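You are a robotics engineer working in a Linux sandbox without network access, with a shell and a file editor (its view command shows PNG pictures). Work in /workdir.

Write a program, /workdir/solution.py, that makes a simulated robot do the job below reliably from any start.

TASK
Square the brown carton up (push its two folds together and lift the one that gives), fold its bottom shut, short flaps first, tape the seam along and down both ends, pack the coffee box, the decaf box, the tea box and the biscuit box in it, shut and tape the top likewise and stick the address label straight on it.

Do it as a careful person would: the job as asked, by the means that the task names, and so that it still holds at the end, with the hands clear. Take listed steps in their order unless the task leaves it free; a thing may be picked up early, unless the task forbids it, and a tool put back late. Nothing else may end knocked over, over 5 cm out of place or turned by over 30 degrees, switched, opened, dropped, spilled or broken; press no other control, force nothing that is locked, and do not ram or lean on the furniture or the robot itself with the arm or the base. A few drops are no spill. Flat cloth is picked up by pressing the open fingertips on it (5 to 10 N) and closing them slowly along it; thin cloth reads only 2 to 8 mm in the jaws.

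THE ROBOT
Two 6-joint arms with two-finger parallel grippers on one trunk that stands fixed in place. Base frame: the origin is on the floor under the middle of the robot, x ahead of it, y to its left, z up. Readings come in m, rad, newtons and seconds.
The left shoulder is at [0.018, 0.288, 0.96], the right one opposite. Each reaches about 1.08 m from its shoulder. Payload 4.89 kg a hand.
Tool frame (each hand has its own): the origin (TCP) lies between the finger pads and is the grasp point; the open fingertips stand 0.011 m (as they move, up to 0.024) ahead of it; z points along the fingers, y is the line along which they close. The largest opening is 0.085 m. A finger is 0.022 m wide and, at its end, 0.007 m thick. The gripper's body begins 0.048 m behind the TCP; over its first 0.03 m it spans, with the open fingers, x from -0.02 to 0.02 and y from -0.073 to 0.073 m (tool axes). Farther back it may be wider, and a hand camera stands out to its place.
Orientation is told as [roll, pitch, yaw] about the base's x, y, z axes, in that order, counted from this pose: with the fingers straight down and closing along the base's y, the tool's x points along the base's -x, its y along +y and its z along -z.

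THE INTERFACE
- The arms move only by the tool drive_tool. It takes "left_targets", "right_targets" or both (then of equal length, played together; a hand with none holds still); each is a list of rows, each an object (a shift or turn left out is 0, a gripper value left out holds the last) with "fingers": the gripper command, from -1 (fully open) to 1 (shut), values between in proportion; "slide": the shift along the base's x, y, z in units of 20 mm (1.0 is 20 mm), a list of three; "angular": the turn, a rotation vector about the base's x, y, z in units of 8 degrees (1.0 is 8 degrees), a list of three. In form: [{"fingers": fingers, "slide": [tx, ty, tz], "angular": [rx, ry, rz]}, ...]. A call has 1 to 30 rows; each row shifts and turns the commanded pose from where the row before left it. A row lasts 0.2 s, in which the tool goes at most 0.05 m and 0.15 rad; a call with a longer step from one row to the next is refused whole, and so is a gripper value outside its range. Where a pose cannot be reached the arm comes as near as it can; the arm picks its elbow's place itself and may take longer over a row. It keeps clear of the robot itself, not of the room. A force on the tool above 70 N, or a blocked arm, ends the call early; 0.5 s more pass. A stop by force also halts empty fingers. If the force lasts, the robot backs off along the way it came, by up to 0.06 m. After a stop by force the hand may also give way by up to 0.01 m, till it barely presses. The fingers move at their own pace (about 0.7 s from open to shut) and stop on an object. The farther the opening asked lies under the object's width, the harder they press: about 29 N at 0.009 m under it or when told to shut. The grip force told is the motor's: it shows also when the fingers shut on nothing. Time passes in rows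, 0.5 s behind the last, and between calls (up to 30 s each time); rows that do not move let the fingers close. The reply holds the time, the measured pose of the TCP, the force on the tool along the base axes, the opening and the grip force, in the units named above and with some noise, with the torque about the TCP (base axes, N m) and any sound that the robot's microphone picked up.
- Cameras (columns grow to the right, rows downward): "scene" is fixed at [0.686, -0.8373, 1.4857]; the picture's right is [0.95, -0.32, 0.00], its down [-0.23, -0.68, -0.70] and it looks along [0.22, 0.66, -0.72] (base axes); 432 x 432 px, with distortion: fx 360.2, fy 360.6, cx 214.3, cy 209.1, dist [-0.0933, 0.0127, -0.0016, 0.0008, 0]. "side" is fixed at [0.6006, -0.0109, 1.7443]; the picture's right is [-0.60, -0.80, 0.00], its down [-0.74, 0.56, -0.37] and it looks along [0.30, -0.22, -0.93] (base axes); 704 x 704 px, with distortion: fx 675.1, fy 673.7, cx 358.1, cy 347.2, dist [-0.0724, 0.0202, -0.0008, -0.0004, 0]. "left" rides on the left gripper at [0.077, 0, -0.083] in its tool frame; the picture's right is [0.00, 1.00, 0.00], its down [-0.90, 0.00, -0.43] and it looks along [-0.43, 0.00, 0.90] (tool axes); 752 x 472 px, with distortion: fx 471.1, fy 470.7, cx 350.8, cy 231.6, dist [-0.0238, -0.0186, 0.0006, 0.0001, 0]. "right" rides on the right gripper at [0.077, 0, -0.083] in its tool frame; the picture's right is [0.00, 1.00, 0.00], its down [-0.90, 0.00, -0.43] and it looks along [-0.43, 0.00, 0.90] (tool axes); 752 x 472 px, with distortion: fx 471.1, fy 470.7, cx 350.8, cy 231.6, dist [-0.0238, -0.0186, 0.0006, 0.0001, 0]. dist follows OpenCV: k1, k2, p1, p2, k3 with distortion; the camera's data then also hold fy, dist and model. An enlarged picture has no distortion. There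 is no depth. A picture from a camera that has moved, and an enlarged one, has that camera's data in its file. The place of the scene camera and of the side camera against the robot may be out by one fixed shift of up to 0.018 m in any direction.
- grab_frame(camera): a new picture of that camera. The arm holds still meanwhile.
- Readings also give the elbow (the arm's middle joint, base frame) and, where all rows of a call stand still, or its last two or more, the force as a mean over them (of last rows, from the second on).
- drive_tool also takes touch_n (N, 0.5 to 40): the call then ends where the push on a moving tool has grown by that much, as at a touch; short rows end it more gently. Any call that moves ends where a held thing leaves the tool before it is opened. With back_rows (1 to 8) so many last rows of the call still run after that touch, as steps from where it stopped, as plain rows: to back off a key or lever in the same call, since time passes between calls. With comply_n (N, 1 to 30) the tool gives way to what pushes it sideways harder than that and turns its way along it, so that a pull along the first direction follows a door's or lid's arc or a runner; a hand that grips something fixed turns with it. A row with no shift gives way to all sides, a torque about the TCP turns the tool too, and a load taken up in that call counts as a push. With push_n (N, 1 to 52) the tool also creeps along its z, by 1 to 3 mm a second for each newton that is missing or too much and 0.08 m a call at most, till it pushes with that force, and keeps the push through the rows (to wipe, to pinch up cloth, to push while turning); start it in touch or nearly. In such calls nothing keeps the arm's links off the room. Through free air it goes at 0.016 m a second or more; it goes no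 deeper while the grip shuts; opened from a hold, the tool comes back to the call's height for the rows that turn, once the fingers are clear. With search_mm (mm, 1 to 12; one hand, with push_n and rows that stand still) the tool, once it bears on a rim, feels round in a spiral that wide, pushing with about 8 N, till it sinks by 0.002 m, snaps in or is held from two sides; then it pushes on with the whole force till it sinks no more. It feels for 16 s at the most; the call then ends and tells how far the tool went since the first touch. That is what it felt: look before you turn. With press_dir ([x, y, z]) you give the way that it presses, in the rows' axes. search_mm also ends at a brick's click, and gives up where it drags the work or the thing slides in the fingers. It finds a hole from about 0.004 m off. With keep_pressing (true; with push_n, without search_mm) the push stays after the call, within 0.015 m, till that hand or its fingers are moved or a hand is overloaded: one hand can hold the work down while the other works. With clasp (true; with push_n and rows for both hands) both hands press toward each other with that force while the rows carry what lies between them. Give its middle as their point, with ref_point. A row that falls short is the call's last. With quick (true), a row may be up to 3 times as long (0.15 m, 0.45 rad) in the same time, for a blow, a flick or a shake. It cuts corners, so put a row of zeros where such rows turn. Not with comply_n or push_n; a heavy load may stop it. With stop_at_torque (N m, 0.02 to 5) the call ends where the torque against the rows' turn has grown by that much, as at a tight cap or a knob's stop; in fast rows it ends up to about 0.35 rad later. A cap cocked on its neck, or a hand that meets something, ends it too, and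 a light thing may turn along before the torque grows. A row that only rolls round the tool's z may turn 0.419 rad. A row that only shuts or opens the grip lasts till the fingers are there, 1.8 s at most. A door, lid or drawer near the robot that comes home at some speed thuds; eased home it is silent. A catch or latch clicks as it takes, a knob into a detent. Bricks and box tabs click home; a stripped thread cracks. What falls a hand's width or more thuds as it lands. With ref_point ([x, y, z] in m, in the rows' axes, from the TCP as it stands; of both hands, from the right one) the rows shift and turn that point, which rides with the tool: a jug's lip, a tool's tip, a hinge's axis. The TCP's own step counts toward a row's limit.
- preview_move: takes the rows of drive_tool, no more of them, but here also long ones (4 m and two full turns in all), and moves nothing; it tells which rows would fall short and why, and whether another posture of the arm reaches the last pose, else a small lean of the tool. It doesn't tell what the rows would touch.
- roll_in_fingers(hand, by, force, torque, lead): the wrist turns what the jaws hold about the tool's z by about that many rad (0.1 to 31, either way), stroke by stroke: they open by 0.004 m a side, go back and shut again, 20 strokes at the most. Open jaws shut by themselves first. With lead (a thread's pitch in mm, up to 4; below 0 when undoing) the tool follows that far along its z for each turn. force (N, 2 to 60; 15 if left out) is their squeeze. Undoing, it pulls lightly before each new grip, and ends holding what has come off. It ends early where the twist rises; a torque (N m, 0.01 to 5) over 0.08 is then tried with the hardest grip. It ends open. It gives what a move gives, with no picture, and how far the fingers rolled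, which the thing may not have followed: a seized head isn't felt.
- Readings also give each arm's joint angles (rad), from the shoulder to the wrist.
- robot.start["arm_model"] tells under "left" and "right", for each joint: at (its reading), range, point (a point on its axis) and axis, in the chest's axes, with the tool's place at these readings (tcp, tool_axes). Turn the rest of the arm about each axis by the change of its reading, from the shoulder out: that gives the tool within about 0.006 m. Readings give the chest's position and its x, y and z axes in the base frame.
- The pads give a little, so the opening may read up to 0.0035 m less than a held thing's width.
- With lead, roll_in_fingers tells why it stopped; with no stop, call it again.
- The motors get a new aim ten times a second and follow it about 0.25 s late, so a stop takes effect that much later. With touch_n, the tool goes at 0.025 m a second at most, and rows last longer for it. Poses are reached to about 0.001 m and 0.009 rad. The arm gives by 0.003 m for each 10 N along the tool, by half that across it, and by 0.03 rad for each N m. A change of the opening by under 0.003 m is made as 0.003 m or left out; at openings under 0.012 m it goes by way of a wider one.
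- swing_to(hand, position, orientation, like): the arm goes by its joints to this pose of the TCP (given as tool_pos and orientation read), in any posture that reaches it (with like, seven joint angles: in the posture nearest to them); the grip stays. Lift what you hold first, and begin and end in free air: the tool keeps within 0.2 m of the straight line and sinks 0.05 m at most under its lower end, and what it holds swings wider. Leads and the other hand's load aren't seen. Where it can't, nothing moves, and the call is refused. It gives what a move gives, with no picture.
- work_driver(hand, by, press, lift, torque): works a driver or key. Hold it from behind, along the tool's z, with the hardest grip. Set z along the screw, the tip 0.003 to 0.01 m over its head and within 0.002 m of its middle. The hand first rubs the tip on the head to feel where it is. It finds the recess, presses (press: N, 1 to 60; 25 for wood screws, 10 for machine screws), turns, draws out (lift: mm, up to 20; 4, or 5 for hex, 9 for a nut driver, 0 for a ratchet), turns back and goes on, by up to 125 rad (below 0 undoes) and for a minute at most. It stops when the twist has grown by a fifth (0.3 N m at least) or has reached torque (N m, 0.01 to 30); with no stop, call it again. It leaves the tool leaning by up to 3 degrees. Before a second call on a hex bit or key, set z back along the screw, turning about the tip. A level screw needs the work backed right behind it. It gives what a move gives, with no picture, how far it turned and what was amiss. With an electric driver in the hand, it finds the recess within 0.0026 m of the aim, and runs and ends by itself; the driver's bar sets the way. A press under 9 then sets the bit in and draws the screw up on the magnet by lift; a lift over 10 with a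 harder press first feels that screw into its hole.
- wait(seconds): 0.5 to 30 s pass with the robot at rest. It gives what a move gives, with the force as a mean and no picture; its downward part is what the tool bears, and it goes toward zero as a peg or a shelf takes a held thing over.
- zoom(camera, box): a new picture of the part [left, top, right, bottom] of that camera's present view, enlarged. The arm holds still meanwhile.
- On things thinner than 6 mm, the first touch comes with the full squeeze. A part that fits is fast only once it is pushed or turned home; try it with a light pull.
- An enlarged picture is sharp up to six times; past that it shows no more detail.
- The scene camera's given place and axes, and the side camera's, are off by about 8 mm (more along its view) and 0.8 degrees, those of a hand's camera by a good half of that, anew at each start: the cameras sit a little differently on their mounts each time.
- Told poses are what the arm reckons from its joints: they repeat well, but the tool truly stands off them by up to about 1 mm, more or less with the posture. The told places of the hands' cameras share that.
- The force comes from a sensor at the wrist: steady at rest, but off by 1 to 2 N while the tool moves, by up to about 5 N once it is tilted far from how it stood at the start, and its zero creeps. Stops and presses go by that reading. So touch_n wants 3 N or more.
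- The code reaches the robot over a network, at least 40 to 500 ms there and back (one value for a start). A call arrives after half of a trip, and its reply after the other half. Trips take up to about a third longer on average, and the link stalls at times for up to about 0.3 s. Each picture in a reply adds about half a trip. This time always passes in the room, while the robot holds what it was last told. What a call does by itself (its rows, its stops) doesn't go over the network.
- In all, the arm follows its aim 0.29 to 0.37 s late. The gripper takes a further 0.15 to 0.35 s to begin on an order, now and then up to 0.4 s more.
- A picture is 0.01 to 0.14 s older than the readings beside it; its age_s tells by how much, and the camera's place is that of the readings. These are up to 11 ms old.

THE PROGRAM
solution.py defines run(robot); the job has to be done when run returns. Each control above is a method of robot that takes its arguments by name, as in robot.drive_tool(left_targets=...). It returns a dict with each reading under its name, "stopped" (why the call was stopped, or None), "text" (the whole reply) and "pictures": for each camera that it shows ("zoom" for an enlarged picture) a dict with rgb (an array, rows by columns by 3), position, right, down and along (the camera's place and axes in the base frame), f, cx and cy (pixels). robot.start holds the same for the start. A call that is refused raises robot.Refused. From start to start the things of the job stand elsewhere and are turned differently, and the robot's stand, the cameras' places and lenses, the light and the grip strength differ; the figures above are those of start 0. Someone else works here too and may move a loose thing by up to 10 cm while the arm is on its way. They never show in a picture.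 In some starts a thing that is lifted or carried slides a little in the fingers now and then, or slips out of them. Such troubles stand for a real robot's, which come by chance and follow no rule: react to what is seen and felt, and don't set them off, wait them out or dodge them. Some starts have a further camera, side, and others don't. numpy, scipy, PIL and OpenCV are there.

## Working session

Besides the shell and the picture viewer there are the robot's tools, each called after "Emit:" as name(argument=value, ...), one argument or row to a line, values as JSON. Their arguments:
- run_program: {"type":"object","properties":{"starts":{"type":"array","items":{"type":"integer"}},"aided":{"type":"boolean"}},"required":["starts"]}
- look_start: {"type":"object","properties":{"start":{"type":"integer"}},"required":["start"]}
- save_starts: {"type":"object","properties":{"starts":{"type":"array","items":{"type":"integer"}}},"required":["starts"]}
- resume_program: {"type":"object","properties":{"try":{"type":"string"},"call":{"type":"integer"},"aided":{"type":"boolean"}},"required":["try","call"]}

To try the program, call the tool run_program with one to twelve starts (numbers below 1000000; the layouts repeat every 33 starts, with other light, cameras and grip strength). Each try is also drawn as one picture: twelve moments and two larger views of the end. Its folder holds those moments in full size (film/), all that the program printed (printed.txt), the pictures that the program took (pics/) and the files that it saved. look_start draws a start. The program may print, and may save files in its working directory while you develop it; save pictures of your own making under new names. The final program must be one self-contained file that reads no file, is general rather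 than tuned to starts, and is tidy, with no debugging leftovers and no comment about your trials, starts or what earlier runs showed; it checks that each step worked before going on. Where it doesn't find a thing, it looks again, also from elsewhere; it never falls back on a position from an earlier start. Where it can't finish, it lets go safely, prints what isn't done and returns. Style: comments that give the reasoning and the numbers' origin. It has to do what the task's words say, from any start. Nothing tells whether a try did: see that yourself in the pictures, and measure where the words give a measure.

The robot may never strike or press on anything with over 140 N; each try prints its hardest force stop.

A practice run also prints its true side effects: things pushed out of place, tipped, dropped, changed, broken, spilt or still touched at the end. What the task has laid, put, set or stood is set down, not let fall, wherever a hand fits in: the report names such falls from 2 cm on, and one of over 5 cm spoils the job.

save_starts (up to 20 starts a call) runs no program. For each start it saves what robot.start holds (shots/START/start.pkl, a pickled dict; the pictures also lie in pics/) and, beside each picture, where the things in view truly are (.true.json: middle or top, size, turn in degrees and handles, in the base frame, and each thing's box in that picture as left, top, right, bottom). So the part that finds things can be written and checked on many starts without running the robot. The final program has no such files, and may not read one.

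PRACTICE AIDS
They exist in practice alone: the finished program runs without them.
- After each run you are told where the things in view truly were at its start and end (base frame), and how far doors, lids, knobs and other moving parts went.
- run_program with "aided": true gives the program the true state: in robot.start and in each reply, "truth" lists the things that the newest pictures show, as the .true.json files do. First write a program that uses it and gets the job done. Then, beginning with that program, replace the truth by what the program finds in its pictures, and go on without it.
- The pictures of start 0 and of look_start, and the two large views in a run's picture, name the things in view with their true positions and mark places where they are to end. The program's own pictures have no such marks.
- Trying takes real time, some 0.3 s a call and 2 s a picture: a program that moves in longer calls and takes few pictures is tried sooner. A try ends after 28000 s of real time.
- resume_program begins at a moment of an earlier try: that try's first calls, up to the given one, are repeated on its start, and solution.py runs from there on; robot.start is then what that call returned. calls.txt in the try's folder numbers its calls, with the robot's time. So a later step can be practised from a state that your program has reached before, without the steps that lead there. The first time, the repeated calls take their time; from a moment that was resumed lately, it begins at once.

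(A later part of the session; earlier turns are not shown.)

```bash
cd /workdir && ls && wc -l src/* && diff -rq src src_v8; ls runs 2>/dev/null | tail -5
```

```text
__pycache__
a.txt
b.txt
dev
final_v7.py
final_v8.py
fuzz1.txt
m.png
m2.png
m_scene.png
m_side.png
m_top.png
pics
runs
shots
solution.py
src
src_v1
src_v2
src_v3
src_v4
src_v5
src_v6
src_v7
src_v8
start0
   169 src/a_geometry.py
   298 src/b_arms.py
   436 src/c_eyes.py
  1161 src/d_job.py
  2064 total
Files src/b_arms.py and src_v8/b_arms.py differ
Files src/d_job.py and src_v8/d_job.py differ
067_start214
067_start404
067_start42
067_start56
067_start99
```

```bash
cd /workdir && diff -ru src_v8 src | head -400
```

```text
diff -ru src_v8/b_arms.py src/b_arms.py
--- src_v8/b_arms.py	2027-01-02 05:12:31.121360897 +0000
+++ src/b_arms.py	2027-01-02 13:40:04.972949473 +0000
@@ -54,10 +54,10 @@
 
 
 def leaning_to_reach(hand, points, axes, opening, most=45):
-    """The axes, tilted toward the shoulder no more than it takes to reach all the points."""
+    """The axes, tilted toward the shoulder no more than it takes to reach all the points; spun only where the wrist demands it."""
     back = SHOULDER[hand] - np.mean(points, axis=0)
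-    for tilt in range(0, most + 1, 3):
-        tilted = rot(np.cross(Z, back), tilt) @ axes
+    for spin, tilt in itertools.product((0, 12, -12), range(0, most + 1, 3)):
+        tilted = rot(np.cross(Z, back), tilt) @ axes @ rot(Z, spin)
         if all(in_reach(hand, tip_at(point, tilted, opening)) for point in points):
             return tilted
     raise Trouble(f"the {hand} arm does not reach {np.round(points[0], 2)}")
diff -ru src_v8/d_job.py src/d_job.py
--- src_v8/d_job.py	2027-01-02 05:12:31.121415467 +0000
+++ src/d_job.py	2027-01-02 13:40:04.973542984 +0000
@@ -92,16 +92,20 @@
         blocks.update({name: [box.block()] for name, box in self.boxes.items()})
         return [block for name, group in blocks.items() if name not in but for block in group]
 
-    def travel(self, hand, pose, room=0.02, **how):
-        """Go through free air. The other hand, if idle, gives way where it leaves too little room."""
+    def make_way(self, hand, pose, room):
+        """A path through free air, or None. The other hand, if idle, gives way where it leaves too little room."""
         arms, other = self.arms, OTHER[hand]
         path = arms.route(hand, pose, self.obstacles())
         if (path is None or arms.apart(hand, pose) < room) and other not in arms.pressing:
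             self.rest(other)
             path = arms.route(hand, pose, self.obstacles())
+        return path
+
+    def travel(self, hand, pose, room=0.02, **how):
+        path = self.make_way(hand, pose, room)
         if path is None:
             raise Trouble(f"no free way for the {hand} hand to {np.round(pose.p, 2)}")
-        arms.follow({hand: path}, **how)
+        self.arms.follow({hand: path}, **how)
 
     def rest(self, hand):
         path = self.arms.route(hand, Pose(vec(0.48, 0.42 * SIDE[hand], 1.15), DOWN), self.obstacles())
@@ -120,7 +124,7 @@
     def look(self, hand, eye, target, spin=0.0):
         """A picture of a target from a point, or from as near to it as the arm reaches."""
         back = unit((SHOULDER[hand] - eye) * (1, 1, 0))
-        for drawn in np.arange(0, 0.4, 0.03):
+        for drawn in np.arange(0, 0.7, 0.03):
             pose = camera_pose(eye + back * drawn, target, spin)
             if in_reach(hand, pose, 0.02):
                 break
@@ -226,7 +230,8 @@
         def views():
             for near in [point] + [self.carton.origin] * is_open:
                 below = Place((*near[:2], self.eyes.height), 0)
-                yield ([self.look(hand, below.at(-0.04, SIDE[hand] * 0.06, 0.42), below.at(0.03)) for hand in HANDS],
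+                hands = [hand if SIDE[hand] * near[1] > -0.3 else OTHER[hand] for hand in HANDS]  # one arm alone reaches the bench's ends
+                yield ([self.look(hand, below.at(-0.04, y, 0.42), below.at(0.03)) for hand, y in zip(hands, (0.06, -0.06))],
                        centred_block(below, 0.36, 0.4, 0))
             for shift in OVERVIEWS:
                 yield self.overview(shift), self.bench
@@ -371,7 +376,11 @@
 
     def park_box(self, keep_clear):
         name, hand, grasp, box = self.carried
-        place, pose = self.parking(self.carried, keep_clear) or (box.place, box.place.pose(grasp))
+        for _ in range(12):
+            place, pose = self.parking(self.carried, keep_clear) or (box.place, box.place.pose(grasp))
+            if self.make_way(hand, moved(pose, Z * 0.05), 0.08):
+                break
+            keep_clear = [*keep_clear, centred_block(place, 0.02, 0.02, 0.1)]
         self.travel(hand, moved(pose, Z * 0.05), room=0.08, step=0.03)
         self.set_down(pose, box.size[1] + 0.016)
         self.boxes[name] = Box(place, BOXES[name])
@@ -379,8 +388,16 @@
         if box.tumbled:
             self.boxes[name] = self.search_box(name, place.origin)
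 
+    def drag(self, hand, pose, way, force):
+        """Draw a thing along the bench with a fingertip on its top, pressing by a force more than it takes to feel that."""
+        self.travel(hand, moved(pose, Z * 0.04), room=0.15)
+        if self.arms.feel(hand, moved(pose, Z * 0.005), -Z) is not None:
+            self.arms.shift(hand, -Z * force * GIVE, step=0.003)
+            self.arms.shift(hand, way, step=0.008)
+        self.arms.shift(hand, Z * 0.04)
+
     def drag_box(self, name):
-        """Draw a box that lies too far off nearer, with a fingertip on its top."""
+        """Draw a box that lies too far off nearer."""
         place, size = box = self.boxes[name]
         hand = min(HANDS, key=lambda h: np.linalg.norm(place.origin - SHOULDER[h]))
         outline, around = box.block().foot(), self.obstacles(name)[1:]
@@ -389,12 +406,7 @@
                   key=lambda by: min(0.01, *(block.gap(outline + (*(by * share), 0))
                                              for block in around for share in (0.5, 1))))
         top = place.at(z=size[2]) - back * 0.008
-        pose = tip_at(top, leaning_to_reach(hand, [top + Z * 0.04], DOWN, 0.0), 0.0)
-        self.travel(hand, moved(pose, Z * 0.04), room=0.15)
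-        if self.arms.feel(hand, moved(pose, Z * 0.005), -Z) is not None:
-            self.arms.shift(hand, -Z * 0.003, step=0.003)
-            self.arms.shift(hand, way, step=0.008)
-        self.arms.shift(hand, Z * 0.04)
+        self.drag(hand, tip_at(top, leaning_to_reach(hand, [top + Z * 0.04], DOWN, 0.0), 0.0), way, 7.5)
         self.boxes[name], self.bumps[name] = self.search_box(name, place.origin + way), 0
 
     def clear(self, zones):
@@ -785,12 +797,36 @@
         self.arms.follow({RIGHT: [tip_at(tip, axes, 0.0) for tip in tips[1:3]]}, step=0.005, touch=10)
         self.arms.go(RIGHT, tip_at(tips[3], axes, 0.0), step=0.015)
 
-    def end_grasps(self):
-        """Poses in the gun's axes that take its handle's end where it lies now, the most upright first."""
-        around = self.obstacles("gun", "sheet") + gun_blocks(self.gun)[1:]  # where it lies flat, the sheet does not stand
+    def end_grasps(self, place):
+        """Poses in the gun's axes that take its handle's end where it lies at a place, the most upright first."""
+        around = self.obstacles("gun", "sheet") + gun_blocks(place)[1:]  # where it lies flat, the sheet does not stand
         grasps = [Pose(GUN_END, rot(X, tilt) @ rot(Y, pitch) @ rot(Z, spin) @ DOWN, 0.06)
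                   for tilt in (0, 12, -12, 24, -24) for pitch in (0, -15, 15, -30, 30, -45, 45) for spin in (0, 180)]
-        return [grasp for grasp in grasps if is_free(RIGHT, self.gun.pose(grasp), around)]
+        return [grasp for grasp in grasps
+                if all(is_free(RIGHT, place.pose(moved(grasp, -grasp.R[:, 2] * back)), around) for back in (0, 0.06))]
+
+    def drag_gun(self, upturned):
+        """Draw a gun whose handle cannot be gripped out into the open, by its roll, where its weight lies."""
+        place, around = self.gun, self.obstacles("gun", "sheet")
+        top = place.at(GUN_HUB[0], -GUN_HUB[1] if upturned else GUN_HUB[1], 2 * GUN_HUB[2])
+
+        def gaps(way):  # to the things around, and to the bench's edges
+            outline = np.vstack([part.foot() for part in gun_blocks(Place(place.origin + way, place.yaw))])
+            hub = self.bench.place.local(top + way)
+            return vec(*(block.gap(outline) for block in around[1:]), *(hub - self.bench.low - 0.07)[:2], self.bench.high[1] - hub[1] - 0.07)
+
+        needed = np.minimum(gaps(np.zeros(3)), 0) - 0.003
+        ways = [rot(Z, angle) @ X * length for angle in range(0, 360, 20) for length in (0.05, 0.1, 0.15)]
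+        ways = [way for way in ways if all(np.all(gaps(way * share) > needed) for share in (0.25, 0.5, 0.75, 1))]
+        ways.sort(key=lambda way: (not self.end_grasps(Place(place.origin + way, place.yaw)),
+                                   np.linalg.norm(place.origin + way - self.gun_home.origin)))
+        for way, hand, tilt, spin in itertools.product(ways, (RIGHT, LEFT), (0, 15, 30), (0, 45, -45, 90, -90, 135, -135)):
+            pose = tip_at(top, rot(np.cross(Z, SHOULDER[hand] - top), tilt) @ rot(Z, spin) @ DOWN, 0.0)
+            if all(is_free(hand, moved(pose, way * share + Z * up), around) for share in (0, 0.5, 1) for up in (0, 0.04)):
+                self.drag(hand, pose, way, 15)  # over three times its weight, for the fingertip to hold better than the bench
+                self.gun = Place(place.origin + way, place.yaw)
+                return
+        raise Trouble("the tape gun is out of reach")
 
     def slide_gun_home(self):
         """Draw the gun home along the bench, where it cannot fall again. Tells whether there was a free way."""
@@ -798,7 +834,7 @@
         ways = [[self.gun.toward(self.gun_home, share, share ** late) for share in np.linspace(0, 1, 13)] for late in (1, 3, 0.4)]
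         ways = [way for way in ways if all(block.gap(part.foot()) > 0 for place in way[2:-1]
                                            for part in gun_blocks(place) for block in around[1:])]
-        for grasp, way in itertools.product(self.end_grasps(), ways):
+        for grasp, way in itertools.product(self.end_grasps(self.gun), ways):
             poses = [place.pose(grasp._replace(w=0.0)) for place in way]
             if all(is_free(RIGHT, pose, around) for pose in poses):
                 if self.grip_gun(self.gun.pose(grasp), rod((0, 0, 0), (0, 0, 0), 0.015), poses):
@@ -815,13 +851,13 @@
         around, length = self.obstacles("gun", "sheet"), GUN_NOSE[0] + ROLLER_RADIUS - GUN_END[0]
         steps = [(0, length + 0.03, 0), (0.7 * length, length + 0.02, 65)] + [
             (length * (1 - cos(angle)), length * sin(angle), min(65, 30 + angle)) for angle in span(72, 0, 6)]
-        for grasp, turn in itertools.product(self.end_grasps(), (0, 15, -15)):
+        for grasp, turn in itertools.product(self.end_grasps(self.gun), (0, 15, -15)):
             axes = rot(Z, 0 if (grasp.R[1, 1] < 0) == upturned else 180) @ DOWN
             way = [self.gun_home.shifted(turn=turn).pose(Pose(GUN_END + vec(x, 0, z), rot(Y, -ahead) @ axes, 0.0)) for x, z, ahead in steps]
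             if all(is_free(RIGHT, pose, around) for pose in way):
                 break
         else:
-            raise Trouble("the tape gun is out of reach")
+            return self.drag_gun(upturned)
         pose = self.gun.pose(grasp)
         if self.grip_gun(pose, rod((0, 0, 0.06), (0, 0, length - 0.06), 0.07), way):
             back = unit((SHOULDER[RIGHT] - pose.p) * (1, 1, 0))
@@ -883,9 +919,9 @@
             arms.follow({RIGHT: list(poses)}, step=step, turn=5, settle=settle)
             return arms.force(RIGHT)
 
-        def press(y, z, facing, trail, force, give):
-            inward = -vec(0, sin(facing), cos(facing))
-            felt[:] += inward * arms.bear(RIGHT, roller(y, z, facing, trail, force), self.carton.axes @ inward, force, zero, give)
+        def press(y, z, facing, trail, force, give, tries=5):
+            pose, inward = roller(y, z, facing, trail, force), -vec(0, sin(facing), cos(facing))
+            felt[:] += inward * arms.bear(RIGHT, pose, self.carton.axes @ inward, force, zero, give, tries)
 
         grasp = Pose(GUN_GRIP, DOWN)
         self.travel(RIGHT, roller(-end, -0.05, -90, 13, off=0.05), step=0.03, turn=5)
@@ -893,9 +929,17 @@
         self.hold_seam()
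         arms.heard.clear()
         zero = drive(roller(-end, -0.05, -90, 13, off=0.015), step=0.015, settle=True)
-        press(-end, -0.05, -90, 13, 5.8, GIVE + soft)
+        force = 5.8
+        press(-end, -0.05, -90, 13, force, GIVE + soft, tries=3)
+        # The tape is heard as it takes hold. In weak jaws the gun turns until its plate bears on the
+        # carton's edge instead. Each 5 mm higher, the plate has 1 mm more room for the roller to take up.
+        for z in (-0.045, -0.04, -0.035, -0.03):
+            if "rip" not in arms.heard:
+                force += 1
+                drive(roller(-end, z, -90, 13, force), settle=True)
+        # Jaws that have yielded press only while they yield further, so the roller rises slightly inward.
         # The corner is a step: the short flap's crease lies 7.5 mm under the long flaps' top.
-        drive(roller(-end, -0.014, -90, 13, 5.8), roller(-end, -0.0075, -85, 14, 4), roller(-end, -0.0075, -70, 16, 3),
+        drive(roller(-end, -0.014, -90, 13, force + 1), roller(-end, -0.0075, -85, 14, 4), roller(-end, -0.0075, -70, 16, 3),
               *(roller(-HALF_LONG, 0, *turn) for turn in ((-60, 18, 2), (-40, 22, 2), (-20, 26, 3), (0, 28, 5))), step=0.02)
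         press(-0.104, 0, 0, 28, 8, 0.0005)
         drive(roller(-0.06, 0, 0, 28, 8))
```

```bash
cd /workdir && cp -r src src_v9 && nproc && (time OMP_NUM_THREADS=1 timeout 560 python3 dev/fuzz.py label 0 66) 2>&1 | cut -c1-220 | tail -25
```

```text
2
label: 0 of 66 failed

real	7m4.346s
user	13m45.167s
sys	0m0.376s
```

```bash
cd /workdir && cat dev/x_wall.py; cat dev/hook.py | head -120; cat dev/build.py
```

```text
def experiment(job, spy):
    self = job; arms = job.arms
    top, end = self.shape.middle + HALF_SHUT, HALF_LONG + CARD
    grasp = self.see_gun(); log('grasp', grasp.p, np.degrees(rotvec(grasp.R @ DOWN)))
    self.hold_seam()
    def roller(y, z, facing, trail, off=0.0):
        normal = vec(0, sin(facing), cos(facing))
        nose, side = vec(0, -sin(trail), -cos(trail)), vec(0, -cos(trail), sin(trail))
        gun = np.c_[nose, side, np.cross(nose, side)]
        lever = gun @ (GUN_ROLLER - grasp.p)
        centre = vec(0, y, top + z) + normal * (ROLLER_RADIUS + off)
        return self.carton.pose(Pose(centre - lever, gun @ grasp.R, 0.0))
    def read(pose):
        arms.follow({RIGHT: [pose]}, step=0.008, turn=5)
        arms.follow({RIGHT: [pose] * 8})
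        A = self.carton.axes.T
        return A @ arms.force(RIGHT), A @ np.array(arms.reply['right_ft_torque'])
    for z, trail in ((-0.05, 13), (-0.05, 20), (-0.05, 8), (-0.04, 13), (-0.03, 13), (-0.03, 22), (-0.02, 13)):
        p = roller(-end, z, -90, trail, 0.015)
        log('XX case', z, trail, 'q6', posture(RIGHT, p).q[5], in_reach(RIGHT, p))
        if not in_reach(RIGHT, p, 0): continue
        F0, T0 = read(p); arms.heard.clear()
        for depth in (0.003, 0.006, 0.009, 0.012):
            F, T = read(roller(-end, z, -90, trail, -depth))
            log('XX  depth', depth, 'F', (F - F0).round(1), 'T', (T - T0).round(2), 'L', round(1000 * (T - T0)[0] / (F - F0)[1]), 'w', arms.opening(RIGHT), arms.heard); arms.heard.clear()
        arms.follow({RIGHT: [roller(-end, z, -90, trail, 0.075), p]}, step=0.02)
        log('XX  off', arms.heard)


# ================================================================ DEVELOPMENT HOOK
import pickle, base64, traceback, time as _time
np.set_printoptions(precision=3, suppress=True, linewidth=200)
def log(*a):
    with open('log.txt', 'a') as f: f.write(' '.join(map(str, a)) + '\n')
def _mm(v): return '[' + ' '.join(f'{x*1000:.0f}' for x in v) + ']'
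def _pl(p): return 'None' if p is None else f'({p.origin[0]:.3f} {p.origin[1]:.3f} {p.yaw:.1f})'
Place.__repr__ = _pl
import sys as _sys, types as _types
_m = _sys.modules['sol'] = _types.ModuleType('sol')
for _c in [v for v in list(globals().values()) if isinstance(v, type) and v.__module__ == __name__]:
    _c.__module__ = 'sol'; setattr(_m, _c.__name__, _c)
class Spy:
    def __init__(s, r, n0):
        s.r, s.n, s.start, s.Refused, s.job, s.truths = r, n0, r.start, r.Refused, None, {}
        s.truth = {t['name']: t for t in r.start.get('truth', [])}
    def __getattr__(s, name):
        def call(**kw):
            out = getattr(s.r, name)(**kw); s.n += 1
            st = [f for f in traceback.extract_stack()[:-1] if f.name not in ('run', '_send', 'follow', 'go', 'shift', 'call', '<module>', 'snap', 'picture', 'dev_steps', '<listcomp>', 'f', 'work', 'attempt', '<lambda>') and f.filename.endswith('solution.py')]
            where = '>'.join(f.name[:10] for f in st[-2:]) + (f':{st[-1].lineno}' if st else '')
            if out.get('pictures'):
                s.truth = {t['name']: t for t in out.get('truth', [])}
                s.truths[s.n] = dict(truth=s.truth, where=where, job=state(s.job), cam=kw.get('camera'))
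                pickle.dump(s.truths, open('truths.pkl', 'wb'))
                log(f'[{s.n}] PIC {kw.get("camera")} {where}')
            elif name == 'drive_tool':
                o = f'[{s.n}] t{out["t"]:.0f} {where}'
                for h in HANDS:
                    if f'{h}_targets' in kw or h in s.job.arms.pressing:
                        p = np.array(out[f'{h}_tool_pos']); aim = s.job.arms.aim[h].p + 0.02 * sum((np.array(r['slide']) for r in kw.get(f'{h}_targets', [])), np.zeros(3))
                        o += f' {h[0].upper()}{_mm(p)}e{_mm(p - aim)}F[' + ' '.join(f'{x:.0f}' for x in out[f'{h}_wrist_force']) + f']w{out[h + "_gripper_width"]*1000:.1f}'
                        if s.job.arms.load[h] is not None: o += 'T[' + ' '.join(f'{x*100:.0f}' for x in out[f'{h}_ft_torque']) + ']'
                extra = [l[:160 if 'reach' in l else 60].replace('the force on the tool changed by as much as was asked', 'TOUCH') for l in out['text'].split('\n') if not l.startswith(('t:', 'left_', 'right_', 'chest', 'stops so far', 'truth', 'left joints', 'right joints'))]
                extra = ['TOUCH' if 'force on the tool changed' in l else l for l in extra]
                log(o + (' >> ' + '; '.join(extra) if extra else ''))
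            return out
        return call
def state(job):
    return pickle.dumps(dict(job={k: v for k, v in vars(job).items() if k not in ('arms', 'eyes') and not callable(v)}, arms={k: v for k, v in vars(job.arms).items() if k not in ('robot', 'reply') and not callable(v)},
                             eyes={k: v for k, v in vars(job.eyes).items() if k not in ('robot',)}))
def angles(T):
    return ' '.join(''.join(w[0] if w != 'back' else 'k' for w in n.split()[2:]) + f"={t['now']:.0f}" for n, t in sorted(T.items()) if 'now' in t)
def true_place(name, T):
    if name == 'carton':
        c = T.get('brown carton')
        return c and Place((*c['centre'][:2], 0.74), c['yaw'] + 90).shifted(y=-0.075)
    if name == 'gun':
        c = T.get('red tape gun')
        return c and Place((*c['centre'][:2], 0.74), c['yaw']).shifted(-0.0855, -0.017)
    c = T.get('address label' if name == 'label' else name + ' box')
    return c and Place((*c['centre'][:2], 0.74), c['yaw'] + (90 if name == 'label' else 0))
def true_carton(T, guess):
    c = T.get('brown carton')
    if not c: return None
    a = [t['now'] if 'back' not in n else 180 - t['now'] for n, t in T.items() if n.endswith('wall') and 'now' in t]
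    a = a[0] if a else 90
    yaw = guess.yaw + wrap(c['yaw'] + 90 - guess.yaw, 180)
    P = Place((*c['centre'][:2], 0.74), yaw); z = c['centre'][2] - 0.74
    if z < 0.01 or z > 0.14: return P.shifted(y=-0.075 * cos(a))
    return P.shifted((1 if z > 0.09 else -1) * (0.075 * sin(a) + 0.0017), -0.075 * cos(a))
def _err(p, t, period=180): return 'None' if p is None else '?' if t is None else 'err %.0f,%.0f,%.1f' % (*(p.origin - t.origin)[:2] * 1000, wrap(p.yaw - t.yaw, period))
_Eyes = Eyes
class LogEyes(_Eyes):
    def picture(s, *a):
        p = _Eyes.picture(s, *a); p.truth = dict(s.robot.truth); return p
    def _T(s, pics): return {k: v for p in pics for k, v in p.truth.items()}
    def calibrate(s, p):
        n = _Eyes.calibrate(s, p); log('   calibrate', n, {h: (_mm(m[:3]), np.degrees(m[3:]).round(2)) for h, m in s.mounts.items()}); return n
    def bench(s, p):
        b = _Eyes.bench(s, p); log('   bench', b and (b.place, b.low, b.high)); return b
    def find(s, name, pics, area, parts=None):
        p, ag = _Eyes.find(s, name, pics, area, parts); log('   find', name, p, _err(p, true_place(name, s._T(pics))), round(ag, 2), '' if parts is None else _mm(parts[0].max(0) * (2, 2, 1))); return p, ag
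    def carton(s, pics, edge, guess, shapes):
        T = s._T(pics); r = _Eyes.carton(s, pics, edge, guess, shapes); t = true_carton(T, guess)
        log('   carton', guess, '->', r and f'{r[0]} {r[1][0]} {np.round(r[1][1:])} {_err(r[0], t)}', np.round(s.last, 2), angles(T)); return r
    def gun(s, pics, area):
        r = _Eyes.gun(s, pics, area); log('   gun', r, r and _err(r[0], true_place('gun', s._T(pics)), 360), s.last); return r
    def gun_grasp(s, pic, pose):
        r = _Eyes.gun_grasp(s, pic, pose); log('   gun_grasp', r is not None, s.last); return r
    def taped(s, pics, place, top):
        r = _Eyes.taped(s, pics, place, top); log('   taped', r, np.round(s.last, 2)); return r
    def label(s, pic, guess, parts):
        r = _Eyes.label(s, pic, guess, parts); t = pic.truth.get('address label')
        log('   label', r and (_mm(guess.local(r.origin)), round(r.yaw - guess.yaw, 1)), round(s.last, 2), 'true', t and (_mm(guess.local(t['centre'])), round(wrap(t['yaw'] - guess.yaw, 180), 1))); return r
_print = print
def print(*a):
    _print(*a); tb = _sys.exc_info()[2]
    log('!!!', *a, '>'.join(f'{f.name}:{f.lineno}' for f in traceback.extract_tb(tb)[2:]) if tb else '')
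def dev_steps(job, spy, first, last):
    import os
    def wrapped(k, name, step):
        def f():
            if not os.path.exists(f'state_{k}.pkl'):
                log(f'=== step {k} {name} at call {spy.n} cpu {_time.process_time():.0f} real {_time.time() - spy.t0:.0f}'); open(f'state_{k}.pkl', 'wb').write(state(job))
            step()
            if k == last: log(f'=== step {k + 1} END at call {spy.n}'); open(f'state_{k + 1}.pkl', 'wb').write(state(job))
        return name, f
    spy.t0 = _time.time(); steps = [wrapped(k, *st) for k, st in enumerate(job.steps())][first:last + 1]
    job.__class__.steps = lambda s: steps
    job.work(); log(f'=== finished at call {spy.n} real {_time.time() - spy.t0:.0f}')
def run(robot):
    global Eyes
    Eyes = LogEyes
    spy = Spy(robot, DEV['call']); spy.job = job = Job(spy)
    if DEV['state']:
        st = pickle.loads(base64.b64decode(DEV['state']))
        vars(job).update(st['job']); vars(job.arms).update(st['arms']); vars(job.eyes).update(st['eyes'])
    try:
        if 'experiment' in globals(): experiment(job, spy)
        else: dev_steps(job, spy, DEV['first'], DEV['last'])
    except Exception:
        log(traceback.format_exc()[-900:])
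"""build.py final | dev [--eyes] [--from RUN STEP] [--last K] [--exp file]"""
import sys,glob,re,base64,pickle,py_compile
a=sys.argv[1:]
src=''.join(open(f).read() for f in sorted(glob.glob('/workdir/src/[a-z]_*.py')))
if a[0]=='dev':
    D=dict(truth='--eyes' not in a,call=0,state='',first=0,last=int(a[a.index('--last')+1]) if '--last' in a else 99)
    if '--from' in a:
        r,k=a[a.index('--from')+1:][:2]; d=glob.glob(f'/workdir/runs/{r}*')[0]
        D['call']=int(re.search(rf'=== step {k} .* at call (\d+)',open(d+'/log.txt').read()).group(1)); D['first']=int(k)
        D['state']=base64.b64encode(open(f'{d}/state_{k}.pkl','rb').read()).decode()
        print('resume',d,'call',D['call'])
    if '--pic' in a:
        r,k=a[a.index('--pic')+1:][:2]; d=glob.glob(f'/workdir/runs/{r}*')[0]; T=pickle.load(open(d+'/truths.pkl','rb'))
        D['call']=int(k); D['state']=base64.b64encode(T[int(k)]['job']).decode(); D['first']=int(a[a.index('--first')+1]) if '--first' in a else 0
        print('resume',d,'call',k)
    L=pickle.load(open('/workdir/dev/lay2.pkl','rb')); L={i:dict(edge=float(l['edge']),left=float(l['left']),right=float(l['right']),flat=[float(x) for x in l['flat']]) for i,l in L.items()}
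    src+=open('/workdir/dev/hook.py').read()+f'\nDEV={D!r}\nLAYOUTS={L!r}\n'
    if '--exp' in a: src+=open(a[a.index('--exp')+1]).read()
if a[0]=='final': src=re.sub(r'(?m)^ *self\.last = .*\n','',src)
open('/workdir/solution.py','w').write(src); py_compile.compile('/workdir/solution.py',doraise=True)
```

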